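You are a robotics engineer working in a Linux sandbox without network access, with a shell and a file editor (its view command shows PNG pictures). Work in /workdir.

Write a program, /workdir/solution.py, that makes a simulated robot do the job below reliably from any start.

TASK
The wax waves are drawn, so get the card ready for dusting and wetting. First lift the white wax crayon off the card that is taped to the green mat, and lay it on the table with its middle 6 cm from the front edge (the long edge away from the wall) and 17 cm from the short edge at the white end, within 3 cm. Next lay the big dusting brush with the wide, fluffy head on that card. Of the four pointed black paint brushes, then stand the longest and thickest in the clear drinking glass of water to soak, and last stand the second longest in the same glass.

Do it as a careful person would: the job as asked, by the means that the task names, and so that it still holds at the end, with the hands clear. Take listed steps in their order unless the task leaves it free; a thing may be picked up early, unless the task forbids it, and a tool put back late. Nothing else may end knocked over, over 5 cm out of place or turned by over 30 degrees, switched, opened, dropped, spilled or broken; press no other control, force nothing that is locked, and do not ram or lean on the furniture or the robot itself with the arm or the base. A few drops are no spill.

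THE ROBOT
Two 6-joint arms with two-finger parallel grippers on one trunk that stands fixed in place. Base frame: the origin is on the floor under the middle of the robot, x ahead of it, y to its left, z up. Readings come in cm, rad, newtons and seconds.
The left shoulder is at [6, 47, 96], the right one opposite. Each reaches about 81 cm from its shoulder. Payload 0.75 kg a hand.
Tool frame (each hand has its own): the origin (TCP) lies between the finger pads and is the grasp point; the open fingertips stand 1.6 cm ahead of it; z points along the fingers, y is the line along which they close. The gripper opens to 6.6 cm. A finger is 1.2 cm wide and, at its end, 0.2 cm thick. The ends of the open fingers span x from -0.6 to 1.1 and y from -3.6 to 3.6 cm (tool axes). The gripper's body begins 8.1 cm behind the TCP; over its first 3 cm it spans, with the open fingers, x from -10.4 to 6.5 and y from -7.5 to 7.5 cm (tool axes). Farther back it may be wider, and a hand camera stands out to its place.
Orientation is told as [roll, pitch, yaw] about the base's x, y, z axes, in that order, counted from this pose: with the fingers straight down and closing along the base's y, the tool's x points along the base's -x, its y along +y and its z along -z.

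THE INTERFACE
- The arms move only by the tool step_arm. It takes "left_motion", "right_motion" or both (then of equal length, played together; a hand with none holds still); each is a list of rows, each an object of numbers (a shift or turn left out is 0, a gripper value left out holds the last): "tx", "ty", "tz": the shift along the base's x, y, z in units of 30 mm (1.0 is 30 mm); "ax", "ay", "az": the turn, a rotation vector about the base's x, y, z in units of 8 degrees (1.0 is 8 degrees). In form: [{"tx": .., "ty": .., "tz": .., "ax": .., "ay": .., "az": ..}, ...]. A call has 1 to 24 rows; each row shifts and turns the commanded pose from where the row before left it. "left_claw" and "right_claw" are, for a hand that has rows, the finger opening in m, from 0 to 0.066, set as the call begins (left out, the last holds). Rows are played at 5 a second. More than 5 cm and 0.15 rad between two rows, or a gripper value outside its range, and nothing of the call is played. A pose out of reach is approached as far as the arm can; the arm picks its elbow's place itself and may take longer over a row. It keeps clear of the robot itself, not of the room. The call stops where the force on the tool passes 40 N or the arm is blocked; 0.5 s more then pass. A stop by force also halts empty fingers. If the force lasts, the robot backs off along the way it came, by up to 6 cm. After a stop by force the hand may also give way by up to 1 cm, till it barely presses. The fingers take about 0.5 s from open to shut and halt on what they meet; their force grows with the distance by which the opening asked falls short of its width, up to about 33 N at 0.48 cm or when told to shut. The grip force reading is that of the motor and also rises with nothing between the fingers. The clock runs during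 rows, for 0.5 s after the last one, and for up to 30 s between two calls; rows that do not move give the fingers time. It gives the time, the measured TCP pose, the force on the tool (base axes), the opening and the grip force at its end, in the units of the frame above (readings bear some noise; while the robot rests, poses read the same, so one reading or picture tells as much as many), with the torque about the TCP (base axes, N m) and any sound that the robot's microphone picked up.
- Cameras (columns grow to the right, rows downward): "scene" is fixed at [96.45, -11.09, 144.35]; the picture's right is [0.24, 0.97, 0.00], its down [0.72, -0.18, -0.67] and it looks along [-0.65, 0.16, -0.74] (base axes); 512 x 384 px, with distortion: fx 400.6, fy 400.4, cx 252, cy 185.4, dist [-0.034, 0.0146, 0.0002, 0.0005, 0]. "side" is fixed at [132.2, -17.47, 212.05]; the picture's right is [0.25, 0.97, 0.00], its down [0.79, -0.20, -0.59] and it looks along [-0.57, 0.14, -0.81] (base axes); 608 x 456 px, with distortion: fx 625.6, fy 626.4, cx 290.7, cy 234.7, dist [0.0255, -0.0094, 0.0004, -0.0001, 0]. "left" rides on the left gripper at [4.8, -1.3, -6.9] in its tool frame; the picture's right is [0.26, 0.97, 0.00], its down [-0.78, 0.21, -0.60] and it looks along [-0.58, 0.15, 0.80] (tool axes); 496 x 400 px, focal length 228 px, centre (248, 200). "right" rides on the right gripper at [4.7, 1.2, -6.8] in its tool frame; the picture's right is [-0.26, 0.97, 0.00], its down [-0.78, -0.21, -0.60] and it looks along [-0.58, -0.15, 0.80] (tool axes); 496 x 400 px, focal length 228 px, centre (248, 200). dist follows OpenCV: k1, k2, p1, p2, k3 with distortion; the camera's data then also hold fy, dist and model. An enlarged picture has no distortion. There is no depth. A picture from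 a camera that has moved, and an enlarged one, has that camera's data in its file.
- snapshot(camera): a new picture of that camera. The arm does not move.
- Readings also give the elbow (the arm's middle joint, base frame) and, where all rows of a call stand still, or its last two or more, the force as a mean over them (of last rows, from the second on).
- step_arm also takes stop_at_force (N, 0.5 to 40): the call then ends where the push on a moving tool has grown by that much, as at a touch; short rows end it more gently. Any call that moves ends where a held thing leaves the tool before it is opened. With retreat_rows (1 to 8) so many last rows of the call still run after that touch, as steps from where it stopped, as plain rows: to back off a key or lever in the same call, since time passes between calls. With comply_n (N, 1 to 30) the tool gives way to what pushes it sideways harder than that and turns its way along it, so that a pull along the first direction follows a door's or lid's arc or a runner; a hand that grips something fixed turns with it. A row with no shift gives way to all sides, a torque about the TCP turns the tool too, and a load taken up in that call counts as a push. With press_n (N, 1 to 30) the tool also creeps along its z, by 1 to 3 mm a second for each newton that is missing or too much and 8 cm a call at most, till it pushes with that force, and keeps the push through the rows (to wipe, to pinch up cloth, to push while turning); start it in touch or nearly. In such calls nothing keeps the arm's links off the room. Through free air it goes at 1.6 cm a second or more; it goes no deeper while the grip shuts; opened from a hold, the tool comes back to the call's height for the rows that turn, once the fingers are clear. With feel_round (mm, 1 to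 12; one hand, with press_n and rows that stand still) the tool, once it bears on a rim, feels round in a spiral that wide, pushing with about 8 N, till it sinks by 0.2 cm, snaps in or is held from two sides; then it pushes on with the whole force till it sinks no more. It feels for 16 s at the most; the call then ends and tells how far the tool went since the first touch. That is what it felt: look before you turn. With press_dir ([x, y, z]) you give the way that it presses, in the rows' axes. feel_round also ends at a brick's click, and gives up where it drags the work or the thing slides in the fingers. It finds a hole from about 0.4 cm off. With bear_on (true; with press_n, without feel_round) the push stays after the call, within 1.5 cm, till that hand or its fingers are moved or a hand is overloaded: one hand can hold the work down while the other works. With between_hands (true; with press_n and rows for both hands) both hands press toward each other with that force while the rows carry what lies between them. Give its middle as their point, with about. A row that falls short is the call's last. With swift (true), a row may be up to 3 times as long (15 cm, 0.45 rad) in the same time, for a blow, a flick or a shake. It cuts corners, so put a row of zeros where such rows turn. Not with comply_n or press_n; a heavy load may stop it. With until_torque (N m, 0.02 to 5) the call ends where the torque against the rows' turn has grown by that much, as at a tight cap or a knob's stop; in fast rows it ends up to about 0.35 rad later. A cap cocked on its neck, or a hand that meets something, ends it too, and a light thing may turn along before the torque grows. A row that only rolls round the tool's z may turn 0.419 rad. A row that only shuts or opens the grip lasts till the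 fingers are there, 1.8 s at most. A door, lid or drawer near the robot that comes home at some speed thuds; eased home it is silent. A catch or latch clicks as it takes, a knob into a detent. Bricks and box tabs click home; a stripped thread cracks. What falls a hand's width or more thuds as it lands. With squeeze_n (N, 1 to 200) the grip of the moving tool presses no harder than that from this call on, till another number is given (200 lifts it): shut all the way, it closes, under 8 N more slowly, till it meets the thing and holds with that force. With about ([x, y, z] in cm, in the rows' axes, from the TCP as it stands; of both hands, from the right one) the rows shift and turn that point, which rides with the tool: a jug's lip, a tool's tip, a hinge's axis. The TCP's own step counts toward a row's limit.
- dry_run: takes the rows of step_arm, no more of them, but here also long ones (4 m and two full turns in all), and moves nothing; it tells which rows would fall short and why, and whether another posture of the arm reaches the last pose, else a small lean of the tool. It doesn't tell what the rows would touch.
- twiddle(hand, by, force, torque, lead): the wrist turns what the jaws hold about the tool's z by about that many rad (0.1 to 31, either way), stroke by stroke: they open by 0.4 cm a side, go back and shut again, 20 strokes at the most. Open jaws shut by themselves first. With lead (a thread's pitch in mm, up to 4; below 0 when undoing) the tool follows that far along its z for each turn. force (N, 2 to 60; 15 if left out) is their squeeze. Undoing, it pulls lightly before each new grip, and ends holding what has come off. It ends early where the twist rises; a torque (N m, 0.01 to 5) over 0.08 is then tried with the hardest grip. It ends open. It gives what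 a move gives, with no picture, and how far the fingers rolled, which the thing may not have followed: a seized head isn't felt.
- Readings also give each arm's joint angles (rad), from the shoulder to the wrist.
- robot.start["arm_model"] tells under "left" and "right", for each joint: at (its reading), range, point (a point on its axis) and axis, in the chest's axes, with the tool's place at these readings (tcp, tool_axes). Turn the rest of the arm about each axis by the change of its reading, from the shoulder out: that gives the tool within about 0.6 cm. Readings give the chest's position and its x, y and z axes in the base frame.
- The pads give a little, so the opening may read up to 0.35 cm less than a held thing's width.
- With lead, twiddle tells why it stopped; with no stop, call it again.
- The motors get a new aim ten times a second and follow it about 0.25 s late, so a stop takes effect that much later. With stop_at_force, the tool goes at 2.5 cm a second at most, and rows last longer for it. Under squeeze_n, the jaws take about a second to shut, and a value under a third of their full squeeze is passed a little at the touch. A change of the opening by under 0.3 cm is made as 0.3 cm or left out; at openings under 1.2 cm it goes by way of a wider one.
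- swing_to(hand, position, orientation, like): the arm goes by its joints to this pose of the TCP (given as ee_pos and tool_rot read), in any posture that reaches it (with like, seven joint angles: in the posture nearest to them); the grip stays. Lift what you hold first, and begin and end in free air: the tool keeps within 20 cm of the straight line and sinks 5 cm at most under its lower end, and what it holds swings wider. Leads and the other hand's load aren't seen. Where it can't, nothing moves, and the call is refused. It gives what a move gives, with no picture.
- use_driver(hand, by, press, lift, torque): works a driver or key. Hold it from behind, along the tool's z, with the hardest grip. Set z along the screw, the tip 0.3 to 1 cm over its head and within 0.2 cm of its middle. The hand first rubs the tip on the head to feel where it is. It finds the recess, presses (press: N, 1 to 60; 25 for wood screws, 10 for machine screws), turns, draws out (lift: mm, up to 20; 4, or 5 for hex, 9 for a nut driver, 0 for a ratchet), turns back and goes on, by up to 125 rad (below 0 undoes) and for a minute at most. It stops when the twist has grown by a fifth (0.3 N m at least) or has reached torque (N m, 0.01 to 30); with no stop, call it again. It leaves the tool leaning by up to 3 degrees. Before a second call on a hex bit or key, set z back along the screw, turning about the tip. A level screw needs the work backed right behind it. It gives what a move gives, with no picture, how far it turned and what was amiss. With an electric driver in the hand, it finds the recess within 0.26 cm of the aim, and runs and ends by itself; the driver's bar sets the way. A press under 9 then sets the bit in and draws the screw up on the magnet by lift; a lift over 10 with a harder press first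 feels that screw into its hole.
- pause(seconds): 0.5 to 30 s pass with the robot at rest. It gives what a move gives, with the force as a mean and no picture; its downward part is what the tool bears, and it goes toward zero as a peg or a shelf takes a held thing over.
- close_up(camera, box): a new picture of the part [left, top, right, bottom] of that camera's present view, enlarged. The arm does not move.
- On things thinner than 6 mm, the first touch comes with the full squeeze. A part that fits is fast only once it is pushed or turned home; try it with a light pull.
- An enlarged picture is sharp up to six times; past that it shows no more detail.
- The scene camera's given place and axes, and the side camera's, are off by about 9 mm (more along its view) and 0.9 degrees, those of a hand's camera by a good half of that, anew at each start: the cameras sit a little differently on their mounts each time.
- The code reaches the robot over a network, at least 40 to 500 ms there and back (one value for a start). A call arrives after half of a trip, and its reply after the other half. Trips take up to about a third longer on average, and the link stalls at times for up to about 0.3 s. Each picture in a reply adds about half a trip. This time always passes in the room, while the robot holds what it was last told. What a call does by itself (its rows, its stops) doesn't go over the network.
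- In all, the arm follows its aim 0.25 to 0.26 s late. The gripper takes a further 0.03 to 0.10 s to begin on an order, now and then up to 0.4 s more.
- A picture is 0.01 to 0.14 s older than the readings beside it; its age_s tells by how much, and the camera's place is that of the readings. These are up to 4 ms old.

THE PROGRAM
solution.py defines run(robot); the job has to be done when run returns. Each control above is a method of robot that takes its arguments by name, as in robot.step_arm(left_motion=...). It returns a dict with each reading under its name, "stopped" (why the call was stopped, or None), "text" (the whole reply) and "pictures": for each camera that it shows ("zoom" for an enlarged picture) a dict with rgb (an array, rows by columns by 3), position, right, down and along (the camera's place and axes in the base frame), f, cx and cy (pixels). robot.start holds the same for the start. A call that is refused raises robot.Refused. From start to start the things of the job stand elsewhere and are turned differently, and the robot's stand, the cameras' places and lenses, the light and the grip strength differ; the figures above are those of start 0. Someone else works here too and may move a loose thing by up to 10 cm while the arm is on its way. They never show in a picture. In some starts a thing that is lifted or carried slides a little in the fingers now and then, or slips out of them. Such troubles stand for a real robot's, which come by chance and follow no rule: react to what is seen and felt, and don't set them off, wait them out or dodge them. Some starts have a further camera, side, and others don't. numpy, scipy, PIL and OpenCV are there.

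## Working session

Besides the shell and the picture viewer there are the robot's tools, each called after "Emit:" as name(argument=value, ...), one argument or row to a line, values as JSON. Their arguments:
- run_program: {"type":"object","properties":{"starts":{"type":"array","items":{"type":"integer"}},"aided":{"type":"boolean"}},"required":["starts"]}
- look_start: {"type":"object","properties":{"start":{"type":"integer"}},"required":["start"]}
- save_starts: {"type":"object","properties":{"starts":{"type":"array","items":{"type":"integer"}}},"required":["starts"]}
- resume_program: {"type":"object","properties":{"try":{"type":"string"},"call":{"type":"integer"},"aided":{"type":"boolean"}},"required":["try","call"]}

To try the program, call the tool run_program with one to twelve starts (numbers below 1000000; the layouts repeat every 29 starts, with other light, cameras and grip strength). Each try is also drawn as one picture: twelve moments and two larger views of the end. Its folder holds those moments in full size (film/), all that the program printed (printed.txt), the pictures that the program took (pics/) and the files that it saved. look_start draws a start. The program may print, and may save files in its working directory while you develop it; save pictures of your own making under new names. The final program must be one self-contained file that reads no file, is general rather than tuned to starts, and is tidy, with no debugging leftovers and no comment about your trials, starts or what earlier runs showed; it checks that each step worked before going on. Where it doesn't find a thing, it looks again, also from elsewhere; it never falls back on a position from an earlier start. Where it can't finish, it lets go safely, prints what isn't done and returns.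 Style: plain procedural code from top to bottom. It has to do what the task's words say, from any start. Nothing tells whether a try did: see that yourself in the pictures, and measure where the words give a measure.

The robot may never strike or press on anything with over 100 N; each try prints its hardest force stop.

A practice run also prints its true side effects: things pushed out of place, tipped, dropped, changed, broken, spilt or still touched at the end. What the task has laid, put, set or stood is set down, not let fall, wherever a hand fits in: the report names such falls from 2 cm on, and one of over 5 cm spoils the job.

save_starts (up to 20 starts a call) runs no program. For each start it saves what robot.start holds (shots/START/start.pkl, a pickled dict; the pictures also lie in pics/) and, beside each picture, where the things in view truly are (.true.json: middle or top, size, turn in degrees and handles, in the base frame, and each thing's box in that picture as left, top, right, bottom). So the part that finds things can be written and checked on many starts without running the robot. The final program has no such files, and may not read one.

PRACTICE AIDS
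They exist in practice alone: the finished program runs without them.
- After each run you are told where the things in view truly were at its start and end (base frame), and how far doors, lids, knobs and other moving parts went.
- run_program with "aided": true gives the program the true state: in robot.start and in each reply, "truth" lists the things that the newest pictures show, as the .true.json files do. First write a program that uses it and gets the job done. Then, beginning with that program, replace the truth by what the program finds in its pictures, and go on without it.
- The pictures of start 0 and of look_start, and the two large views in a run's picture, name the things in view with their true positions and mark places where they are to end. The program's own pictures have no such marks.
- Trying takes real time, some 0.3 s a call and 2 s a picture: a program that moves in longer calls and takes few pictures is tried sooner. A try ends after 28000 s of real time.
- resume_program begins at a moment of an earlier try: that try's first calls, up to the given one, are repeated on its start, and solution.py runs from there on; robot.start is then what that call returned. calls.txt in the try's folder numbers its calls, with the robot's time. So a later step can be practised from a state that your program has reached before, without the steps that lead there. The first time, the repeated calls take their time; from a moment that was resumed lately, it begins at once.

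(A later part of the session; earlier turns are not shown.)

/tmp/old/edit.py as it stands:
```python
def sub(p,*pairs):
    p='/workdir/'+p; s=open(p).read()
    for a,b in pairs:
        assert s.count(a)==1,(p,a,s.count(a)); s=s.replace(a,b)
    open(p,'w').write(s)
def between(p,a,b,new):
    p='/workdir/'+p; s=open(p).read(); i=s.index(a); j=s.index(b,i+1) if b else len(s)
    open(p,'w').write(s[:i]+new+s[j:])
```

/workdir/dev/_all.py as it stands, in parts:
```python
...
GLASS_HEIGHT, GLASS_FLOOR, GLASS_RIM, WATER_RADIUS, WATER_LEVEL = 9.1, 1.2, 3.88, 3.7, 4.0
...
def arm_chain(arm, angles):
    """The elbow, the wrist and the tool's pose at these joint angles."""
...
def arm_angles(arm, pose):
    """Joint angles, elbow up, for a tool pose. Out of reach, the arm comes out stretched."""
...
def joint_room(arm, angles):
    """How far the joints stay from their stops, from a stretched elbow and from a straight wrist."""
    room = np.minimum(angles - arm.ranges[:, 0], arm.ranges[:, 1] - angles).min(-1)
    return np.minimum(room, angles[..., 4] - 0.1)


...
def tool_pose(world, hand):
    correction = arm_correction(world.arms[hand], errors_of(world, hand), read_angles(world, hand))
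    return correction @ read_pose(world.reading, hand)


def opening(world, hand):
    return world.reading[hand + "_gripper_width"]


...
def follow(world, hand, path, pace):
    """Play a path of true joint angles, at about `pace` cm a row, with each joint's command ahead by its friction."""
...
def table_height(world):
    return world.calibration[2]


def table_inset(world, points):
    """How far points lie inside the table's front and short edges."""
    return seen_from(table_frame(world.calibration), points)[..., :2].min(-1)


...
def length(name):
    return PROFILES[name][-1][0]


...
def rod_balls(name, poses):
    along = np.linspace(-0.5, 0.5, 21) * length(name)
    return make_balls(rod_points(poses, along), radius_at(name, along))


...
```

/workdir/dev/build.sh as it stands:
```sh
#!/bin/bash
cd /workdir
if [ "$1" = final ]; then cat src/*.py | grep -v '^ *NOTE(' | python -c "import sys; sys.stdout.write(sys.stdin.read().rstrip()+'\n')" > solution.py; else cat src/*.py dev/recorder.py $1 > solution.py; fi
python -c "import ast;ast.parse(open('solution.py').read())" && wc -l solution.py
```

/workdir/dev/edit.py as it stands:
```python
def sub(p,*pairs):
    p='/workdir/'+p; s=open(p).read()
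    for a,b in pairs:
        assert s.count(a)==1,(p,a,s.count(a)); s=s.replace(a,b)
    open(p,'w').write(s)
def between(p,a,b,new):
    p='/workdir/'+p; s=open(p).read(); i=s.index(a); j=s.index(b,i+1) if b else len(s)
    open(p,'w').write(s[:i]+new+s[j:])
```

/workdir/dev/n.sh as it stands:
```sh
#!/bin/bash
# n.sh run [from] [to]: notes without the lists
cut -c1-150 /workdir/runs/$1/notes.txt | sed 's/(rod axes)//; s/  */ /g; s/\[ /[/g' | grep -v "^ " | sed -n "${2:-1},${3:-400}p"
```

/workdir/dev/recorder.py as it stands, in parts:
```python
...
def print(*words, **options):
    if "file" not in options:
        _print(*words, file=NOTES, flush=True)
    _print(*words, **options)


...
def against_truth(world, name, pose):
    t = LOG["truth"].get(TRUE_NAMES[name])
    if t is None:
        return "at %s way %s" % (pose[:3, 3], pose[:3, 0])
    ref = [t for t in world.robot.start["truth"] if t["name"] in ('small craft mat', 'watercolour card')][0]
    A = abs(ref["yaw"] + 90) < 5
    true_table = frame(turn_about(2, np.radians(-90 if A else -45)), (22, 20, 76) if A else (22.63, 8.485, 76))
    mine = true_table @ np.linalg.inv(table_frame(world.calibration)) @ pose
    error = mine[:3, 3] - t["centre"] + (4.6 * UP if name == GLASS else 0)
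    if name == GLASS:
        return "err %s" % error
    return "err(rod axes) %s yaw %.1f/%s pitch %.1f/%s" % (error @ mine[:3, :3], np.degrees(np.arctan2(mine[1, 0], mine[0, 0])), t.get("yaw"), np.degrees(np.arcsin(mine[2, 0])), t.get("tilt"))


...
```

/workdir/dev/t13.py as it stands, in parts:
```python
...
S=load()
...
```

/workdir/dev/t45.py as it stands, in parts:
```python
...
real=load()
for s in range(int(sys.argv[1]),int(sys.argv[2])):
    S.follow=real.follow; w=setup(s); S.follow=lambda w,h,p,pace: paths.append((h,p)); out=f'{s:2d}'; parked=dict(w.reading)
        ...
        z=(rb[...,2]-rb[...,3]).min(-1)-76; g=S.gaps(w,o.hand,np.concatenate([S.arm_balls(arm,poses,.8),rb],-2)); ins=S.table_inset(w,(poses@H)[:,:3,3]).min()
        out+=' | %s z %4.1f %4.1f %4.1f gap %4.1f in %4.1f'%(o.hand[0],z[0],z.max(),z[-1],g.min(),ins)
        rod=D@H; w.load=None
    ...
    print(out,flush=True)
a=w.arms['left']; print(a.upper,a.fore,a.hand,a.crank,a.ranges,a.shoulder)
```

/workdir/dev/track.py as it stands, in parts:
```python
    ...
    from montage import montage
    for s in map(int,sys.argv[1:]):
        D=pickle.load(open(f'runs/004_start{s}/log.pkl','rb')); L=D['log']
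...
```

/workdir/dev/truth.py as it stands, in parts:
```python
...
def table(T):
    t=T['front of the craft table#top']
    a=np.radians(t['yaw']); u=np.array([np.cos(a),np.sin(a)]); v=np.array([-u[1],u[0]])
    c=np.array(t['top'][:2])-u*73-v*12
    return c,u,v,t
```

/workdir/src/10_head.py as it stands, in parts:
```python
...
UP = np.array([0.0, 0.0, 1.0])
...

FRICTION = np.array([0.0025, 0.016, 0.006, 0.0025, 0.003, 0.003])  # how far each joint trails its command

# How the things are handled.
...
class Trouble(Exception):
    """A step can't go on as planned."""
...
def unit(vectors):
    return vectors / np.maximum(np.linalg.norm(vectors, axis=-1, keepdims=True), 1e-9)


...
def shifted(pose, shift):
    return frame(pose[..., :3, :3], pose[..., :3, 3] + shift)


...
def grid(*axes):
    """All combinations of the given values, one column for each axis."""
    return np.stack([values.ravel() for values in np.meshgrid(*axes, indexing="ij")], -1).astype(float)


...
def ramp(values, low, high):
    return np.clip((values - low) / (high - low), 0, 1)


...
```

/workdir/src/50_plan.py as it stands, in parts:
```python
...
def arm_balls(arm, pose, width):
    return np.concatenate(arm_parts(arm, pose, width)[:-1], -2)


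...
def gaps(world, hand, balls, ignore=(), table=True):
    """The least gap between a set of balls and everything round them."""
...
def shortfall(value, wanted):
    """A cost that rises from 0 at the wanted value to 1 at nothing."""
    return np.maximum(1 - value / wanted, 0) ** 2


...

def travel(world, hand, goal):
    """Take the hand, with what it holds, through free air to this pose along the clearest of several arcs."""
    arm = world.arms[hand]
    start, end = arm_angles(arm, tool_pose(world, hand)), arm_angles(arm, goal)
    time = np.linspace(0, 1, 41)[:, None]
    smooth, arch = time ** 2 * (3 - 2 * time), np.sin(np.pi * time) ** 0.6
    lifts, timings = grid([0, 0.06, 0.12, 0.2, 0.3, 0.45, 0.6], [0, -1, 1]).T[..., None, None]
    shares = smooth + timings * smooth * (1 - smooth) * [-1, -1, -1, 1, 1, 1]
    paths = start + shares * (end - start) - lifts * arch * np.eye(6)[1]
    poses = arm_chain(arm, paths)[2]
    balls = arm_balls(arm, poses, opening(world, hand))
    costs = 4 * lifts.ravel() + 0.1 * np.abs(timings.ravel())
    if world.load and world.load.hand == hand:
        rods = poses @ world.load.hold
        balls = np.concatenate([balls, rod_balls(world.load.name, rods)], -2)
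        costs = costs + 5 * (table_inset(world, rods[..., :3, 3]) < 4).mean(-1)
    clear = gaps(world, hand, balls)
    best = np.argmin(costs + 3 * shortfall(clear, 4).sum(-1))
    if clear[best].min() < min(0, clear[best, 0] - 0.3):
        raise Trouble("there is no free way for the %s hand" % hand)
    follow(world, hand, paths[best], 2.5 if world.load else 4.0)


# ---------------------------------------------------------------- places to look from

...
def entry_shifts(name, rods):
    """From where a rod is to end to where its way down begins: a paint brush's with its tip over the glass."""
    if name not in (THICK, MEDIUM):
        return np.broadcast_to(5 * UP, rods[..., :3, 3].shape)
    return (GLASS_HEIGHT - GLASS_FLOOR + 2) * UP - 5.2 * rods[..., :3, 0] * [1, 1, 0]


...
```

```bash
cd /workdir && export OPENBLAS_NUM_THREADS=1 && cp -r src src_bak_022 && python - <<'E'
import sys; sys.path.insert(0,'dev')
from edit import *
between('src/50_plan.py','def travel(','# ---------------------------------------------------------------- places to look from','''def free_ways(start, end):
    """Joint paths that rise more or less on the way and turn the wrist early or late, with their costs."""
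    lifts, timings = grid([0, 0.06, 0.12, 0.2, 0.3, 0.45, 0.6], [0, -1, 1]).T[..., None, None]
    shares = PROGRESS + timings * PROGRESS * (1 - PROGRESS) * [-1, -1, -1, 1, 1, 1]
    paths = start + shares * (end - start) - lifts * ARCH * np.eye(6)[1]
    return paths, 4 * lifts.ravel() + 0.1 * np.abs(timings.ravel())


def load_places(world, paths):
    """Where the load's middle is along these paths, at the height of its lower end."""
    load = world.load
    rods = arm_chain(world.arms[load.hand], paths)[2] @ load.hold
    return rods[..., :3, 3] - length(load.name) / 2 * np.abs(rods[..., 2:3, 0]) * UP


def carrying_ways(world, start, end):
    """The free ways and level ones that bow aside or upward, with costs that keep a load low and over the table."""
    arm, free = world.arms[world.load.hand], free_ways(start, end)[0]
    places = load_places(world, free[:3])
    first, way = places[0, 0], places[0, -1] - places[0, 0]
    aside, up = grid([0, -4, 4, -8, 8, -13, 13], [0, 1.5, 3, 5, 8]).T[..., None, None, None]
    level = first + PROGRESS * way + ARCH * (aside * unit(np.cross(UP, way)) + up * UP)
    level = arm_angles(arm, shifted(arm_chain(arm, free[:3])[2], level - places))
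    paths = np.concatenate([free, level.reshape(-1, *free.shape[1:])])
    places = load_places(world, paths)
    costs = 0.04 * (places[..., 2] - table_height(world)) + 0.1 * ramp(table_inset(world, places), 5, 0)
    costs += 3 * shortfall(joint_room(arm, paths), 0.2)
    return paths, costs.sum(-1) + 10 * np.square(np.diff(paths, axis=1)).sum((1, 2))


def travel(world, hand, goal):
    """Take the hand, with what it holds, through free air to this pose along the best of several ways."""
    arm, loaded = world.arms[hand], world.load and world.load.hand == hand
    start, end = arm_angles(arm, tool_pose(world, hand)), arm_angles(arm, goal)
    paths, costs = carrying_ways(world, start, end) if loaded else free_ways(start, end)
    poses = arm_chain(arm, paths)[2]
    balls = arm_balls(arm, poses, opening(world, hand))
    if loaded:
        balls = np.concatenate([balls, rod_balls(world.load.name, poses @ world.load.hold)], -2)
    clear = gaps(world, hand, balls)
    best = np.argmin(costs + 3 * shortfall(clear, 4).sum(-1))
    if clear[best].min() < min(0, clear[best, 0] - 0.3):
        raise Trouble("there is no free way for the %s hand" % hand)
    follow(world, hand, paths[best], 2.5 if world.load else 4.0)


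''')
sub('src/10_head.py',('''FRICTION = np.array([0.0025, 0.016, 0.006, 0.0025, 0.003, 0.003])  # how far each joint trails its command
''','''# Ways through free air: the share of the way and of its bow at even steps of time.
PROGRESS = (1 - np.cos(np.linspace(0, np.pi, 41)))[:, None] / 2
ARCH = (4 * PROGRESS * (1 - PROGRESS)) ** 0.3
FRICTION = np.array([0.0025, 0.016, 0.006, 0.0025, 0.003, 0.003])  # how far each joint trails its command
'''))
E
cat dev/load.py | head -30; dev/build.sh; (python dev/t45.py 0 15 > dev/o1.txt 2>&1 &) ; python dev/t45.py 15 29 > dev/o2.txt 2>&1; sleep 20; cat dev/o1.txt dev/o2.txt
```

```text
import glob, sys, pickle, numpy as np
sys.path.insert(0,'/workdir/dev')
def source(): return ''.join(open(f).read() for f in sorted(glob.glob('/workdir/src/*.py')))
def load():
    import types
    open('/workdir/dev/_all.py','w').write(source())
    m=types.ModuleType('sol'); exec(compile(source(),'/workdir/dev/_all.py','exec'),m.__dict__); m.NOTE=lambda *a,**k:None; return m
def bare_world(S,start):
    w=S.SimpleNamespace(robot=None,reading=start,arms={h:S.describe_arm(start,h) for h in S.HANDS},calibration=np.zeros(45),covariance=np.diag(S.CALIBRATION_SPREAD**2),leads={h:np.zeros(6) for h in S.HANDS},aims={},whites={},handled=set(),set_down=set(),things={},load=None)
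    return w
def undistort(p):
    import cv2
    K=np.array([[p['f'],0,p['cx']-.5],[0,p['fy'],p['cy']-.5],[0,0,1]]); K2=K.copy(); K2[1,1]=p['f']
    q=dict(p); q['rgb']=cv2.undistort(p['rgb'],K,np.array(p['dist']),None,K2); return q
1763 solution.py
 0 | r z  6.0  6.0  5.0 gap  3.3 in  6.5 | r z  5.9  6.0  5.1 gap  5.1 in  9.5 | l z  6.4 13.1 11.4 gap  2.0 in  0.6 | r z  6.1 11.3 11.3 gap  1.9 in  6.6
 1 | r z  6.0  6.0  5.0 gap  1.6 in  3.9 | r z  5.9  6.0  5.1 gap  5.1 in  9.3 | l z  6.4 11.4 11.4 gap  1.9 in  3.7 | r z  6.0 13.1 11.3 gap  1.9 in  6.0
 2 | r z  6.6  6.6  5.0 gap  3.9 in  4.7 | r z  6.3  6.3  5.1 gap  3.7 in 10.6 | l z  6.0 11.4 11.4 gap  1.9 in -1.7 | l z  6.5 11.3 11.3 gap  1.9 in  8.7
 3 | r z  6.0  6.0  5.0 gap  3.3 in  6.5 | r z  5.9  6.0  5.1 gap  5.1 in  9.5 | l z  6.4 12.4 11.4 gap  2.0 in  3.7 | l z  6.3 14.8 11.4 gap  2.0 in  3.1
 4 | r z  6.6  6.6  5.0 gap  4.1 in  6.3 | r z  6.4  6.4  5.1 gap  5.1 in 11.7 | l z  6.0 12.3 11.3 gap  1.9 in  0.1 | l z  6.4 14.8 11.3 gap  1.9 in  4.8
 5 | r z  6.6  6.6  5.0 gap  3.8 in  6.5 | r z  6.4  6.5  5.1 gap  4.2 in 10.3 | l z  6.4 13.1 11.3 gap  1.8 in  5.6 | l z  6.4 13.2 11.4 gap  2.0 in  5.4
 6 | r z  6.6  6.6  5.0 gap  3.9 in  6.5 | r z  6.3  6.3  5.1 gap  3.7 in 10.6 | l z  6.3 11.3 11.3 gap  1.9 in -0.4 | l z  6.4 14.8 11.3 gap  1.9 in  2.7
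 7 | r z  6.6  6.6  5.0 gap  3.5 in  6.7 | r z  6.3  6.3  5.1 gap  3.7 in 10.6 | l z  6.4 12.8 11.4 gap  2.0 in  4.7 | l z  6.5 13.1 11.4 gap  2.0 in  7.3
 8 | r z  6.6  6.6  5.0 gap  3.9 in  5.2 | r z  6.3  6.3  5.1 gap  3.7 in 10.6 | l z  6.1 14.0 11.4 gap  2.0 in  3.1 | l z  6.3 13.1 11.3 gap  1.9 in  2.1
 9 | r z  6.7  6.7  5.0 gap  3.5 in  6.0 | r z  6.3  6.3  5.1 gap  3.6 in 11.5 | l z  6.3 11.4 11.4 gap  1.9 in -0.1 | l z  6.3 13.8 11.3 gap  1.9 in  0.8
10 | r z  6.0  6.0  5.0 gap  3.4 in  6.0 | r z  5.9  6.0  5.1 gap  5.1 in  9.5 | l z  6.4 11.4 11.4 gap  1.9 in  2.2 | l z  6.4 14.8 11.4 gap  2.0 in  3.7
11 | r z  6.7  6.7  5.0 gap  3.4 in  6.0 | r z  6.4  6.4  5.1 gap  3.0 in  9.2 | l z  6.3 14.8 11.3 gap  1.2 in  4.8 | l z  6.4 12.7 11.3 gap  1.9 in  4.6
12 | r z  6.0  6.0  5.0 gap  3.3 in  6.0 | r z  5.9  6.0  5.1 gap  5.1 in  9.5 | l z  6.4 13.1 11.4 gap  2.0 in  2.3 | r z  6.1 13.1 11.3 gap  1.9 in  1.4
13 | r z  6.6  6.6  5.0 gap  4.0 in  6.5 | r z  6.3  6.3  5.1 gap  3.4 in 12.7 | l z  6.3 11.4 11.4 gap  1.9 in  2.2 | l z  6.4 13.6 11.4 gap  2.0 in  5.0
14 | r z  6.6  6.6  5.0 gap  3.1 in  6.5 | r z  6.4  6.4  5.1 gap  4.8 in 12.1 | l z  6.1 13.1 11.4 gap  2.0 in  3.5 | r z  6.3 13.1 11.4 gap  2.0 in  7.3
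30.586722609655318 29.999161654952957 19.971725013127934 0.1958470819427856 [[-3.05  3.05]
 [-1.82  1.22]
 [ 0.2   3.11]
 [-3.05  3.05]
 [-1.83  2.2 ]
 [-3.05  3.05]] [ 5.99 46.99 96.02]
15 | r z  6.0  6.0  5.0 gap  3.2 in  6.3 | r z  5.9  6.0  5.1 gap  5.1 in  9.5 | l z  6.4 13.1 11.3 gap  1.9 in  2.0 | l z  6.4 11.4 11.4 gap  1.9 in  1.0
16 | r z  6.0  6.0  5.0 gap  2.4 in  5.3 | r z  5.5  5.5  5.1 gap  3.7 in  9.9 | l z  6.4 12.4 11.4 gap  2.0 in  3.3 | r z  6.0 12.8 11.3 gap  1.9 in  7.7
17 | r z  6.7  6.7  5.0 gap  3.6 in  6.0 | r z  6.4  6.5  5.1 gap  2.1 in  8.3 | l z  6.3 13.1 11.4 gap  2.0 in  2.7 | l z  6.3 14.6 11.4 gap  2.0 in  1.0
18 | r z  6.0  6.0  5.0 gap  3.2 in  6.0 | r z  5.9  6.0  5.1 gap  5.1 in  9.5 | l z  6.4 11.3 11.3 gap  1.9 in  5.7 | r z  5.7 12.0 11.3 gap  1.9 in 11.0
19 | r z  6.0  6.0  5.0 gap  4.0 in  6.3 | r z  5.9  5.9  5.1 gap  4.0 in  7.4 | l z  6.4 11.4 11.4 gap  1.9 in  5.2 | r z  6.1 13.1 11.4 gap  2.0 in  5.3
20 | r z  6.6  6.6  5.0 gap  3.8 in  6.3 | r z  6.4  6.4  5.1 gap  2.5 in  8.7 | l z  6.1 13.8 11.3 gap  1.9 in -0.9 | l z  6.4 11.4 11.4 gap  1.9 in 11.4
21 | r z  6.0  6.0  5.0 gap  3.5 in  6.0 | r z  5.9  6.0  5.1 gap  5.1 in  9.3 | l z  6.4 11.4 11.4 gap  1.9 in  1.4 | l z  6.4 12.9 11.3 gap  1.9 in  3.4
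22 | r z  6.7  6.7  5.0 gap  3.8 in  6.0 | r z  6.3  6.3  5.1 gap  3.7 in 10.6 | l z  6.0 11.4 11.4 gap  1.9 in  1.5 | l z  6.5 13.1 11.3 gap  1.9 in  3.4
23 | r z  6.0  6.0  5.0 gap  3.3 in  6.7 | r z  5.4  5.4  5.1 gap  5.1 in  9.7 | l z  6.5 13.1 11.4 gap  2.0 in  3.9 | r z  6.0 13.1 11.4 gap  2.0 in  7.5
24 | r z  6.6  6.6  5.0 gap  3.4 in  5.4 | r z  6.4  6.5  5.1 gap  1.2 in  7.4 | l z  6.0 11.3 11.3 gap  1.9 in -1.0 | l z  6.5 12.0 11.3 gap  1.2 in  7.3
25 | r z  6.7  6.7  5.0 gap  3.3 in  6.7 | r z  6.3  6.3  5.1 gap  3.7 in 10.6 | l z  6.0 11.3 11.3 gap  1.9 in -2.4 | l z  6.3 12.0 11.4 gap  1.5 in -2.1
26 | r z  6.6  6.6  5.0 gap  3.9 in  6.5 | r z  6.3  6.3  5.1 gap  3.7 in 10.6 | l z  6.1 12.3 11.4 gap  2.0 in  1.4 | l z  6.4 12.5 11.4 gap  2.0 in  4.8
27 | r z  6.6  6.6  5.0 gap  3.5 in  6.0 | r z  6.4  6.4  5.1 gap  0.7 in  6.8 | r z  6.0 12.7 11.3 gap  1.9 in  0.8 | r z  6.4 12.7 11.4 gap  2.0 in  5.0
28 | r z  6.0  6.0  5.0 gap  3.0 in  3.9 | r z  5.4  5.4  5.1 gap  3.2 in 10.9 | l z  6.3 12.3 11.4 gap  2.0 in  1.1 | r z  6.1 13.1 11.3 gap  1.9 in  5.3
30.582405072197965 29.995442987227246 19.971206773753057 0.19599996953584184 [[-3.05  3.05]
 [-1.82  1.22]
 [ 0.2   3.11]
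 [-3.05  3.05]
 [-1.83  2.2 ]
 [-3.05  3.05]] [ 6. 47. 96.]
```

```bash
cd /workdir && export OPENBLAS_NUM_THREADS=1 && python - <<'E'
import sys; sys.path.insert(0,'dev')
from edit import *
sub('dev/t45.py',("out+=' | %s z %4.1f %4.1f %4.1f gap %4.1f in %4.1f'%(o.hand[0],z[0],z.max(),z[-1],g.min(),ins)",
"q=paths[-1][1]; rm=S.joint_room(arm,q); out+=' | %s z%4.1f g%4.1f %4.1f@%2d %4.1f in%4.1f rm%.2f/%.2f st%.2f'%(o.hand[0],z.max(),g[0],g.min(),g.argmin(),g[-1],ins,rm.min(),rm[[0,-1]].min(),np.abs(np.diff(q,axis=0)).max())"),
("range(int(sys.argv[1]),int(sys.argv[2]))","map(int,sys.argv[1:])"),("a=w.arms['left']; print(a.upper,a.fore,a.hand,a.crank,a.ranges,a.shoulder)",""))
E
(python dev/t45.py 0 1 2 11 16 17 > dev/o1.txt 2>&1 &) ; python dev/t45.py 20 24 25 27 28 9 > dev/o2.txt 2>&1; sleep 8; cat dev/o1.txt dev/o2.txt
```

```text
 0 | r z 6.0 g 6.0  3.3@24  5.0 in 6.5 rm0.34/0.34 st0.07 | r z 6.0 g 5.9  5.1@40  5.1 in 9.5 rm0.36/0.36 st0.02 | l z13.1 g 6.4  2.0@40  2.0 in 0.6 rm0.55/0.57 st0.05 | r z11.3 g 5.5  1.9@39  1.9 in 6.6 rm0.36/0.58 st0.15
 1 | r z 6.0 g 6.0  1.6@40  1.6 in 3.9 rm0.34/0.34 st0.09 | r z 6.0 g 5.9  5.1@40  5.1 in 9.3 rm0.36/0.36 st0.02 | l z11.4 g 6.0  1.9@38  2.0 in 3.7 rm0.39/0.39 st0.16 | r z13.1 g 3.5  1.9@40  1.9 in 6.0 rm0.57/0.57 st0.08
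 2 | r z 6.6 g 6.6  3.9@24  5.0 in 4.7 rm0.55/0.55 st0.03 | r z 6.3 g 4.4  3.7@22  5.1 in10.6 rm0.59/0.59 st0.10 | l z11.4 g 4.9  1.9@38  2.0 in-1.7 rm0.45/0.45 st0.11 | l z11.3 g 3.9  1.9@39  1.9 in 8.7 rm0.27/0.63 st0.16
11 | r z 6.7 g 6.7  3.4@27  4.7 in 6.0 rm0.55/0.55 st0.05 | r z 6.4 g 3.0  3.0@ 0  5.1 in 9.2 rm0.61/0.66 st0.04 | l z14.8 g 1.2  1.2@ 0  1.9 in 4.8 rm0.19/0.36 st0.14 | l z12.7 g 6.1  1.9@40  1.9 in 4.6 rm0.62/0.62 st0.05
16 | r z 6.0 g 6.0  2.4@40  2.4 in 5.3 rm0.34/0.34 st0.08 | r z 5.5 g 5.5  3.7@20  5.1 in 9.9 rm0.37/0.37 st0.02 | l z12.4 g 6.4  2.0@40  2.0 in 3.3 rm0.57/0.57 st0.05 | r z12.8 g 5.9  1.9@40  1.9 in 7.7 rm0.38/0.38 st0.08
17 | r z 6.7 g 6.7  3.6@22  4.9 in 6.0 rm0.53/0.53 st0.09 | r z 6.5 g 2.1  2.1@ 0  5.1 in 8.3 rm0.54/0.72 st0.12 | l z13.1 g 4.7  2.0@40  2.0 in 2.7 rm0.40/0.40 st0.14 | l z14.6 g 5.5  2.0@40  2.0 in 1.0 rm0.63/0.63 st0.08
20 | r z 6.6 g 6.6  3.8@24  4.6 in 6.3 rm0.49/0.49 st0.09 | r z 6.4 g 2.5  2.5@ 0  5.1 in 8.7 rm0.60/0.65 st0.04 | l z13.8 g 5.9  1.9@40  1.9 in-0.9 rm0.47/0.47 st0.06 | l z11.4 g 6.2  1.9@39  2.0 in11.4 rm0.41/0.53 st0.12
24 | r z 6.6 g 6.6  3.4@22  4.8 in 5.4 rm0.58/0.58 st0.11 | r z 6.5 g 1.2  1.2@ 0  5.1 in 7.4 rm0.55/0.66 st0.08 | l z11.3 g 6.0  1.9@38  1.9 in-1.0 rm0.56/0.56 st0.07 | l z12.0 g 1.2  1.2@ 0  1.9 in 7.3 rm0.54/0.70 st0.19
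25 | r z 6.7 g 6.7  3.3@19  4.4 in 6.7 rm0.44/0.44 st0.05 | r z 6.3 g 4.4  3.7@22  5.1 in10.6 rm0.58/0.58 st0.10 | l z11.3 g 5.1  1.9@38  1.9 in-2.4 rm0.56/0.56 st0.09 | l z12.0 g 1.5  1.5@ 0  2.0 in-2.1 rm0.50/0.62 st0.09
27 | r z 6.6 g 6.6  3.5@14  5.0 in 6.0 rm0.49/0.49 st0.06 | r z 6.4 g 0.7  0.7@ 0  5.1 in 6.8 rm0.43/0.72 st0.13 | r z12.7 g 6.0  1.9@40  1.9 in 0.8 rm0.43/0.43 st0.21 | r z12.7 g 6.3  2.0@40  2.0 in 5.0 rm0.52/0.52 st0.19
28 | r z 6.0 g 6.0  3.0@19  4.3 in 3.9 rm0.34/0.34 st0.06 | r z 5.4 g 5.4  3.2@20  5.1 in10.9 rm0.20/0.20 st0.03 | l z12.3 g 6.2  2.0@40  2.0 in 1.1 rm0.70/0.70 st0.06 | r z13.1 g 6.0  1.9@40  1.9 in 5.3 rm0.50/0.50 st0.05
 9 | r z 6.7 g 6.7  3.5@26  4.8 in 6.0 rm0.55/0.55 st0.05 | r z 6.3 g 5.3  3.6@22  5.1 in11.5 rm0.59/0.59 st0.10 | l z11.4 g 6.3  1.9@38  2.0 in-0.1 rm0.51/0.53 st0.07 | l z13.8 g 4.4  1.9@40  1.9 in 0.8 rm0.41/0.41 st0.08
```

```bash
cd /workdir && grep -h " hold " runs/01[6-9]*/notes.txt runs/02*/notes.txt | sed 's/(rod axes)//; s/  */ /g' | awk '{print $3,$4,$5,$6}' | sort -n | awk '{printf "%s/%s  ", $1,$2} END {print ""}'; grep -h " hold " runs/022_start33/notes.txt; grep -h "assumed" runs/02*/notes.txt | sed 's/  */ /g' | cut -c1-140 | head -40; cat dev/recorder.py
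```

```text
166s]/hold  166s]/hold  178s]/hold  178s]/hold  181s]/hold  181s]/hold  184s]/hold  188s]/hold  194s]/hold  194s]/hold  198s]/hold  198s]/hold  198s]/hold  200s]/hold  200s]/hold  200s]/hold  200s]/hold  201s]/hold  201s]/hold  201s]/hold  201s]/hold  204s]/hold  207s]/hold  207s]/hold  208s]/hold  208s]/hold  210s]/hold  210s]/hold  211s]/hold  211s]/hold  216s]/hold  216s]/hold  217s]/hold  217s]/hold  218s]/hold  218s]/hold  219s]/hold  224s]/hold  230s]/hold  236s]/hold  236s]/hold  239s]/hold  239s]/hold  242s]/hold  243s]/hold  246s]/hold  246s]/hold  247s]/hold  250s]/hold  253s]/hold  253s]/hold  256s]/hold  256s]/hold  257s]/hold  257s]/hold  259s]/hold  259s]/hold  261s]/hold  261s]/hold  262s]/hold  263s]/hold  263s]/hold  267s]/hold  267s]/hold  268s]/hold  269s]/hold  269s]/hold  272s]/hold  273s]/hold  273s]/hold  275s]/hold  275s]/hold  275s]/hold  275s]/hold  284s]/hold  284s]/hold  284s]/hold  284s]/hold  287s]/hold  287s]/hold  298s]/hold  308s]/hold  312s]/hold  312s]/hold  321s]/hold  324s]/hold  324s]/hold  338s]/hold  338s]/hold  362s]/hold  362s]/hold  380s]/hold  
[118 v47 230s] hold -0.25 -0.03 1.36 longest paint  q 0.00 shown 0.00 err(rod axes) [-0.16  0.15  0.01] yaw -122.4/-127.0 pitch -60.6/60
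[163 v66 308s] hold 0.5 0.02 1.33 second longest q 0.00 shown 0.00 err(rod axes) [-0.14  0.   -0.01] yaw -153.6/-154.0 pitch -64.5/64
[124 v53 198s] assumed longest paint q 0.00 shown 0.00 err(rod axes) [ 0.32 -0.01 0.43] yaw -138.4/-138.0 pitch -58.0/59
[167 v72 250s] assumed second longest q 0.00 shown 0.00 err(rod axes) [0.27 0.2 0.39] yaw -23.2/-22.0 pitch -63.3/74
[140 v56 287s] assumed longest paint q 0.00 shown 0.00 err(rod axes) [-0.1 0.01 0.37] yaw -123.6/-124.0 pitch -59.4/60
[188 v77 380s] assumed second longest q 0.00 shown 0.00 err(rod axes) [-0.25 0.06 0.22] yaw -139.7/-140.0 pitch -63.3/63
[117 v47 200s] assumed longest paint q 0.00 shown 0.00 err(rod axes) [0.1 0.07 0.32] yaw -106.5/-108.0 pitch -59.5/59
[162 v66 268s] assumed second longest q 0.00 shown 0.00 err(rod axes) [-0.29 -0.09 0.13] yaw 122.7/123.0 pitch -61.8/64
[117 v47 184s] assumed longest paint q 0.00 shown 0.00 err(rod axes) [-0.28 0.09 0.04] yaw -125.1/-127.0 pitch -59.4/62
[163 v66 247s] assumed second longest q 0.00 shown 0.00 err(rod axes) [-0.17 -0.13 0.22] yaw 91.6/92.0 pitch -61.5/76
[117 v47 204s] assumed longest paint q 0.00 shown 0.00 err(rod axes) [0.01 0.37 0.62] yaw -6.6/0.0 pitch -60.0/77
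[162 v66 272s] assumed second longest q 0.00 shown 0.00 err(rod axes) [-0.48 0.12 0.05] yaw -175.6/-177.0 pitch -62.3/66
[115 v47 200s] assumed longest paint q 0.00 shown 0.00 err(rod axes) [-0.45 -0.1 0.08] yaw -124.0/-126.0 pitch -58.3/58
[159 v66 262s] assumed second longest q 0.00 shown 0.00 err(rod axes) [0.62 0.16 0.39] yaw 126.4/126.0 pitch -64.8/81
[115 v47 188s] assumed longest paint q 0.00 shown 0.00 err(rod axes) [ 0.18 -0.29 -0.12] yaw -10.9/-11.0 pitch -59.7/68
[160 v67 243s] assumed second longest q 0.00 shown 0.00 err(rod axes) [0.14 0.15 0.15] yaw 156.0/156.0 pitch -63.0/69
[118 v47 219s] assumed longest paint q 0.00 shown 0.00 err(rod axes) [-0.05 -0. 0.17] yaw -153.6/-154.0 pitch -57.8/58
[164 v66 298s] assumed second longest q 0.00 shown 0.00 err(rod axes) [-0.35 -0.1 0.18] yaw 63.4/66.0 pitch -63.0/66
[118 v47 230s] assumed longest paint q 0.00 shown 0.00 err(rod axes) [0.09 0.15 0.11] yaw -124.0/-127.0 pitch -59.1/60
[163 v66 308s] assumed second longest q 0.00 shown 0.00 err(rod axes) [-0.64 0. -0.07] yaw -153.7/-154.0 pitch -65.3/64
[128 v56 242s] assumed longest paint q 0.00 shown 0.00 err(rod axes) [-0.12 -0.04 0.08] yaw -168.1/-168.0 pitch -58.4/58
[173 v75 321s] assumed second longest q 0.00 shown 0.00 err(rod axes) [-0.45 -0.07 -0.11] yaw 48.6/47.0 pitch -63.8/66
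[128 v53 224s] assumed longest paint q 0.00 shown 0.00 err(rod axes) [-0.32 -0.29 -0.03] yaw 17.2/18.0 pitch -59.4/60
[172 v72 287s] assumed second longest q 0.00 shown 0.00 err(rod axes) [-0.2 0.16 -0.14] yaw 159.2/159.0 pitch -61.4/75


# ================================================================ development recorder
import pickle, time, traceback
LOG = dict(views=[], moves=[], notes=[], truth={})
np.set_printoptions(suppress=True, linewidth=200, precision=2)
_run, _make_view, _print = run, make_view, print
NOTES = open("notes.txt", "w")


def print(*words, **options):
    if "file" not in options:
        _print(*words, file=NOTES, flush=True)
    _print(*words, **options)


class Spy:
    def __init__(self, robot):
        self._robot, self.start, self.count, self.Refused = robot, robot.start, 0, robot.Refused
        self.note(robot.start)

    def note(self, reply):
        if reply.get("truth"):
            LOG["truth"] = {t["name"]: t for t in reply["truth"] if "centre" in t}

    def __getattr__(self, name):
        def call(**arguments):
            reply = getattr(self._robot, name)(**arguments)
            self.count += 1
            self.note(reply)
            if name not in ("close_up", "snapshot"):
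                LOG["moves"].append(dict(call=self.count, name=name, arguments=arguments, reply={k: v for k, v in reply.items() if k != "pictures"}))
                if reply.get("stopped"):
                    print("   call", self.count, "STOPPED", reply["stopped"])
            return reply
        return call


def flush(keep):
    for entry in LOG["views"][:len(LOG["views"]) - keep]:
        view = entry["view"]
        if not isinstance(view, dict):
            entry["view"] = {k: v for k, v in vars(view).items() if k in ("camera", "given", "focal", "centre", "angles", "pose")}
            entry["view"]["png"] = cv2.imencode(".png", view.rgb.astype(np.uint8))[1]


def make_view(world, camera, picture):
    view = _make_view(world, camera, picture)
    LOG["world"] = world
    LOG["views"].append(dict(call=world.robot.count, view=view, truth=LOG["truth"], reading={k: v for k, v in world.reading.items() if k != "pictures"},
                             calibration=world.calibration.copy(), covariance=world.covariance.copy(), things=dict(world.things),
                             load=world.load and SimpleNamespace(**vars(world.load))))
    flush(3)
    return view


TRUE_NAMES = {CRAYON: 'white wax crayon', DUSTER: 'soft dusting brush', THICK: 'thick paint brush', MEDIUM: 'medium paint brush', GLASS: 'brush glass'}


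def against_truth(world, name, pose):
    t = LOG["truth"].get(TRUE_NAMES[name])
    if t is None:
        return "at %s way %s" % (pose[:3, 3], pose[:3, 0])
    ref = [t for t in world.robot.start["truth"] if t["name"] in ('small craft mat', 'watercolour card')][0]
    A = abs(ref["yaw"] + 90) < 5
    true_table = frame(turn_about(2, np.radians(-90 if A else -45)), (22, 20, 76) if A else (22.63, 8.485, 76))
    mine = true_table @ np.linalg.inv(table_frame(world.calibration)) @ pose
    error = mine[:3, 3] - t["centre"] + (4.6 * UP if name == GLASS else 0)
    if name == GLASS:
        return "err %s" % error
    return "err(rod axes) %s yaw %.1f/%s pitch %.1f/%s" % (error @ mine[:3, :3], np.degrees(np.arctan2(mine[1, 0], mine[0, 0])), t.get("yaw"), np.degrees(np.arcsin(mine[2, 0])), t.get("tilt"))


def NOTE(world, *words, fit=None, name=None, all=False, quiet=False, **more):
    if quiet:
        return
    words = [round(float(w), 2) if isinstance(w, float) else w for w in words]
    if name:
        words += [name[:14], "none" if fit is None else "q %.2f shown %.2f %s" % (fit.quality, fit.shown, against_truth(world, name, fit.pose))]
    print("[%d v%d %.0fs]" % (world.robot.count, len(LOG["views"]), world.reading["clock"]), *words, file=NOTES, flush=True)
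    if all:
        for name, pose in world.things.items():
            print("      ", name[:14], against_truth(world, name, pose), file=NOTES, flush=True)


def run(robot):
    began = time.process_time()
    try:
        _run(Spy(robot))
    except Exception:
        print(traceback.format_exc())
    import resource
    print("cpu", round(time.process_time() - began, 1), "pictures", len(LOG["views"]), "MB", resource.getrusage(resource.RUSAGE_SELF).ru_maxrss // 1024)
    world = LOG.pop("world", None)
    flush(0)
    LOG["start"] = robot.start
    LOG["calibration"] = None if world is None else world.calibration
    pickle.dump(LOG, open("log.pkl", "wb"))
```

```bash
cd /workdir && export OPENBLAS_NUM_THREADS=1 && python - <<'E'
import sys; sys.path.insert(0,'dev')
from edit import *
sub('src/50_plan.py',("(GLASS_HEIGHT - GLASS_FLOOR + 2) * UP","(GLASS_HEIGHT - GLASS_FLOOR + 3) * UP"))
E
cat dev/logs.py dev/t30.py dev/t33.py dev/t34.py dev/show.py; dev/n.sh 022_start30 | head -70; ls -la /tmp/crayon.pkl
```

```text
from load import *
import cv2, truth as TR
from montage import montage
np.set_printoptions(suppress=True,linewidth=200,precision=2)
NAMES={'white wax crayon':'white crayon','soft dusting brush':'dusting brush','thick paint brush':'longest paint brush','medium paint brush':'second longest paint brush','brush glass':'glass','thin paint brush':'third longest paint brush'}
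def open_log(run): return pickle.load(open(f'/workdir/runs/{run}/log.pkl','rb'))
def world_at(S,L,i,final=False):
    e=L['views'][i]; w=bare_world(S,L['start']); w.reading=e['reading']; w.calibration=(L['calibration'] if final else e['calibration']).copy(); w.covariance=e['covariance'].copy() if 'covariance' in e else np.linalg.inv(e['certainty'])
    w.things=dict(e['things']); w.load=e['load']; w.robot=S.SimpleNamespace(start=L['start']); return w
def picture(e):
    v=e['view']; G=v['given']
    return dict(rgb=cv2.imdecode(v['png'],1),right=G[:3,0],down=G[:3,1],along=G[:3,2],position=G[:3,3],f=v['focal'],cx=v['centre'][0],cy=v['centre'][1])
def view_at(S,L,i,w=None):
    e=L['views'][i]; w=w or world_at(S,L,i); return S.make_view(w,e['view']['camera'],picture(e))
def true_table(L):
    t=[t for t in L['start']['truth'] if t['name'] in ('small craft mat','watercolour card')][0]
    A=abs(t['yaw']+90)<5; a=np.radians(-90 if A else -45); c=(22,20,76) if A else (22.63,8.485,76)
    T=np.eye(4); T[:2,:2]=[[np.cos(a),-np.sin(a)],[np.sin(a),np.cos(a)]]; T[:3,3]=c; return T
def true_pose(S,t):
    yaw=np.radians(t['yaw']); return S.frame(S.turn_about(2,yaw),np.array(t['centre'],float))
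def to_mine(S,L,w): return S.table_frame(w.calibration)@np.linalg.inv(true_table(L))
def bgr(v,hidden=True):
    im=v.rgb[...,::-1].astype(np.uint8).copy()
    if hidden:
        c=cv2.findContours(v.hidden.astype(np.uint8),cv2.RETR_LIST,cv2.CHAIN_APPROX_NONE)[0]; cv2.drawContours(im,c,-1,(255,0,255),1)
    return im
def dots(S,im,v,pts,col=(0,0,255),r=1):
    for p in S.project(v,np.asarray(pts).reshape(-1,3)):
        if np.all(np.abs(p)<5000): cv2.circle(im,(int(p[0]),int(p[1])),r,col,-1)
"""search benchmark without close-ups"""
from picview import *
import time
S=load(); S.closer_view=lambda w,v,p:v
names=[getattr(S,a) for a in sys.argv[1].split(',')]
def sets():
    w,v,T=pic_view(S,'015_start8','037_zoom',8); yield '8z',w,[v],T
    yield from start_sets(S,range(0,40,1))
t=time.time(); Q={n:[] for n in names}
for s,w,views,T in sets():
  for v in views:
    S.add_channels(w,v); w.things={}
    for n in names:
        f=S.search_lying(w,v,n,{k:P for k,P in T.items() if k==S.GLASS})
        if n not in T: continue
        P=S.lying(w,n,T[n][None,:3,3],S.yaw_of(T[n])[None])[0]; sh=S.rod_evidence(v,n,P[None])[1][0]
        if f is None:
            if sh>.9: print(s,v.camera,n,'MISSED shown %.2f q %.2f'%(sh,S.fit_rod(v,n,P).quality))
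        elif np.linalg.norm((f.pose-P)[:2,3])>1.6 or (n!=S.CRAYON and f.pose[:3,0]@P[:3,0]<.9): print(s,v.camera,n,'WRONG q %.2f shown %.2f'%(f.quality,f.shown),(f.pose-P)[:2,3],'true shown %.2f'%sh)
        else: Q[n].append(f.quality)
print(time.time()-t,{n:(len(q),np.percentile(q,[0,10,50])) for n,q in Q.items()})
"""cache the crayon views, with true pose and the candidates' poses"""
from crayons import *
S=load(); out=[]; n=S.CRAYON
for lab,w,v,T in crayon_views(S,('012_start0','012_start1','012_start3','012_start4','011_start2','015_start7','010_start22'),starts=range(0,40,2),step=3):
    P=S.lying(w,n,T[n][None,:3,3],S.yaw_of(T[n])[None])[0]
    c=S.lying_candidates(w,v,n)
    out.append(dict(lab=lab+v.camera[0],P=P,cal=w.calibration,pose=v.pose,focal=v.focal,centre=v.centre,ch=v.channels[...,[3,5]].astype(np.float16),png=cv2.imencode('.jpg',v.rgb[...,::-1].astype(np.uint8))[1]))
pickle.dump(out,open('/tmp/crayon.pkl','wb')); print(len(out))
"""crayon score: true against best false"""
from logs import *
import time
S=load(); n=S.CRAYON
if len(sys.argv)>1: exec(open(sys.argv[1]).read(),S.__dict__)
D=pickle.load(open('/tmp/crayon.pkl','rb')); R=[]; t0=time.time()
def strip(v,P,e):
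    ac=S.unit(np.cross(P[:3,0],P[:3,3]-v.pose[:3,3]))
    a,b=np.meshgrid(np.arange(-5.5,5.5,.04),np.arange(-1.4,1.4,.04)); pts=P[:3,3]+a[...,None]*P[:3,0]+b[...,None]*ac
    im=cv2.imdecode(e['png'],1); return np.clip(im[S.pixel_index(v,S.project(v,pts))]*1.3,0,255).astype(np.uint8)
for e in [e for e in D if not e['lab'].startswith('01022')]:
    ch=np.zeros(e['ch'].shape[:2]+(6,),np.float32); ch[...,3]=e['ch'][...,0]; ch[...,5]=e['ch'][...,1]
    v=S.SimpleNamespace(pose=e['pose'],focal=e['focal'],centre=e['centre'],channels=ch,hidden=np.isnan(ch[...,3]))
    w=S.SimpleNamespace(calibration=e['cal'],things={})
    f=S.follow_lying(w,v,n,e['P']); res=v.focal/np.linalg.norm(e['P'][:3,3]-v.pose[:3,3])
    err=(f.pose-e['P'])[:3,3]@e['P'][:3,:3]; dy=np.degrees(np.arcsin(np.sin(S.yaw_of(f.pose)-S.yaw_of(e['P']))))
    poses=S.lying_candidates(w,v,n); fq=-1; fp=e['P']; found=-1
    if len(poses):
        poses=poses[np.argsort(-S.rod_evidence(v,n,poses,16,0.6)[0])[:800]]
        for g in S.best_fits(v,n,poses):
            if np.linalg.norm((g.pose-e['P'])[:2,3])>2:
                if g.quality>fq and g.shown>.6: fq,fp=g.quality,g.pose
            else: found=g.quality
    R.append((f.quality,f.shown,fq,err[0],err[1],dy,res,found,e['lab'],strip(v,f.pose,e),strip(v,fp,e)))
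A=np.array([r[:8] for r in R]); ok=A[:,1]>.5
print('n',ok.sum(),'time',time.time()-t0)
print('true q',np.percentile(A[ok,0],[0,2,5,10,25,50]),' found',np.percentile(A[ok,7],[0,2,5,10,25,50]))
print('false q',np.percentile(A[:,2],[50,75,90,95,98,100]))
for lab,m in (('far',ok&(A[:,6]<10)),('near',ok&(A[:,6]>=10))):
    print(lab,m.sum(),'q',np.percentile(A[m,0],[0,5,25]),'along',np.percentile(np.abs(A[m,3]),[5,50,95,100]),'across',np.percentile(np.abs(A[m,4]),[50,95,100]),'yaw',np.percentile(np.abs(A[m,5]),[50,95,100]))
lo=sorted([r for r in R if r[1]>.5],key=lambda r:r[0])[:20]; hi=sorted(R,key=lambda r:-r[2])[:20]
montage([r[9] for r in lo]+[r[10] for r in hi],'dev/m1.png',5,1,['T %s %.2f r%.0f'%(r[8],r[0],r[6]) for r in lo]+['F %s %.2f r%.0f'%(r[8],r[2],r[6]) for r in hi])
"""show.py run i j ...: montage of logged views with the believed things drawn"""
from logs import *
S=load(); L=open_log(sys.argv[1]); ims=[]; labs=[]
plain='-p' in sys.argv
for i in [int(a) for a in sys.argv[2:] if not a.startswith('-p')]:
    e=L['views'][i]; w=world_at(S,L,i); v=view_at(S,L,i,w); v.pose=e['view']['pose']; S.mask_robot(w,v); im=bgr(v,not plain)
    if not plain:
        T=dict(w.things)
        if w.load: T[w.load.name]=S.tool_pose(w,w.load.hand)@w.load.hold
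        for n,P in T.items():
            pts=S.heading(np.linspace(0,6.28,16))*3.85+[0,0,9.1] if n=='glass' else np.outer(np.linspace(-.5,.5,5),[S.length(n),0,0])
            dots(S,im,v,S.carry(P,pts))
    ims.append(im); labs.append(f"{i} {v.camera}")
n=len(ims); montage(ims,'dev/m1.png',min(n,3) if n!=4 else 2,1.0 if n>2 else 1.4,labs)
[6 v2 15s] calibrate left 36 48 1.22
[31 v12 74s] search scene glass q 0.95 shown 1.00 err [-0.25 -0.04 0. ]
[32 v13 74s] search scene dusting brush q 0.99 shown 1.00 err [-0.1 -0.18 0.01] yaw 49.3/49.0 pitch 2.9/3
[33 v14 74s] search scene longest paint q 0.74 shown 1.00 err [0.08 -0.12 -0.05] yaw 136.2/136.0 pitch -0.0/0
[34 v15 74s] search scene second longest q 0.94 shown 1.00 err [-0.15 -0.1 0.02] yaw 43.9/44.0 pitch 0.6/1
[35 v16 74s] search scene white crayon q 0.97 shown 1.00 err [-0.66 -0.27 -0.08] yaw 123.3/124.0 pitch 0.0/0
[35 v16 74s] round set()
[35 v16 74s] plan white crayon right -1.0 [10. -26. 0.] 8.38
[39 v18 88s] own white crayon q 0.79 shown 1.00 err [-0.53 0.13 -0.08] yaw 124.2/124.0 pitch 0.0/0
[48 v20 99s] shut right off [0.2 0.16 0.26] 0.73 0.8 23.0
Trying again, as the right hand was stopped (stopped in row 9 (right hand): the held thing left the tool; the commanded pose is now the measured one).
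[55 v23 110s] search scene white crayon none
[55 v23 110s] search left white crayon none
[55 v23 110s] search right white crayon none
[58 v25 116s] search scene white crayon none
[58 v25 116s] search left white crayon none
[62 v27 125s] search scene white crayon none
[62 v27 125s] search right white crayon none
[66 v29 136s] search scene white crayon none
[66 v29 136s] search left white crayon none
[71 v31 150s] search scene white crayon none
[71 v31 150s] search left white crayon none
[75 v33 159s] search scene white crayon none
[76 v34 159s] search left white crayon q 0.58 shown 1.00 err [21.15 -16.57 -0.28] yaw 61.1/-82.0 pitch 0.0/180
[77 v34 164s] round set()
Trying again, as no hand can take the white crayon to its place.
[81 v37 166s] search scene white crayon none
[81 v37 166s] search left white crayon none
[81 v37 166s] search right white crayon none
[84 v39 173s] search scene white crayon none
[84 v39 173s] search left white crayon none
[88 v41 182s] search scene white crayon none
[88 v41 182s] search right white crayon none
[92 v43 191s] search scene white crayon none
[92 v43 191s] search left white crayon none
[97 v45 206s] search scene white crayon none
[97 v45 206s] search left white crayon none
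[103 v47 230s] round set()
Trying again, as no hand can take the white crayon to its place.
[107 v50 231s] follow right white crayon q 0.52 shown 1.00 err [20.98 -16.42 -0.28] yaw 60.9/-82.0 pitch -0.0/180
[107 v50 231s] search scene white crayon none
[107 v50 231s] search left white crayon none
[108 v51 231s] refused right white crayon q 0.51 shown 1.00 err [17.98 -3.79 -0.28] yaw 40.0/-82.0 pitch -0.0/180
[109 v52 231s] refused right white crayon q 0.48 shown 1.00 err [22.06 -15.38 -0.28] yaw 57.8/-82.0 pitch 0.0/180
[109 v52 231s] search right white crayon none
[109 v52 231s] round set()
Trying again, as no hand can take the white crayon to its place.
[112 v55 231s] follow right white crayon q 0.34 shown 1.00 err [22.52 -15.33 -0.28] yaw 57.0/-82.0 pitch -0.0/180
[112 v55 231s] search scene white crayon none
[112 v55 231s] search left white crayon none
[112 v55 231s] search right white crayon none
[112 v55 231s] round set()
Trying again, as no hand can take the white crayon to its place.
[115 v58 231s] follow right white crayon q 0.39 shown 1.00 err [22.51 -15.18 -0.28] yaw 56.7/-82.0 pitch -0.0/180
[115 v58 231s] search scene white crayon none
[115 v58 231s] search left white crayon none
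[116 v59 231s] refused right white crayon q 0.35 shown 1.00 err [-21.57 3.79 -0.28] yaw -139.1/-82.0 pitch -0.0/180
[117 v60 231s] refused right white crayon q 0.42 shown 1.00 err [22.03 -15.41 -0.28] yaw 57.9/-82.0 pitch 0.0/180
[117 v60 231s] search right white crayon none
[117 v60 231s] round set()
Trying again, as no hand can take the white crayon to its place.
[120 v63 231s] follow right white crayon q 0.30 shown 1.00 err [21.2 -16.36 -0.28] yaw 60.3/-82.0 pitch 0.0/180
[120 v63 231s] search scene white crayon none
[120 v63 231s] search left white crayon none
[121 v64 231s] refused right white crayon q 0.43 shown 1.00 err [-22.02 4.07 -0.28] yaw -138.3/-82.0 pitch -0.0/180
[121 v64 231s] search right white crayon none
[124 v66 252s] search scene white crayon none
[124 v66 252s] search left white crayon none
[128 v68 261s] search scene white crayon none
[128 v68 261s] search right white crayon none
-rw-r--r-- 1 agent agent 207798330 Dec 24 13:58 /tmp/crayon.pkl
```

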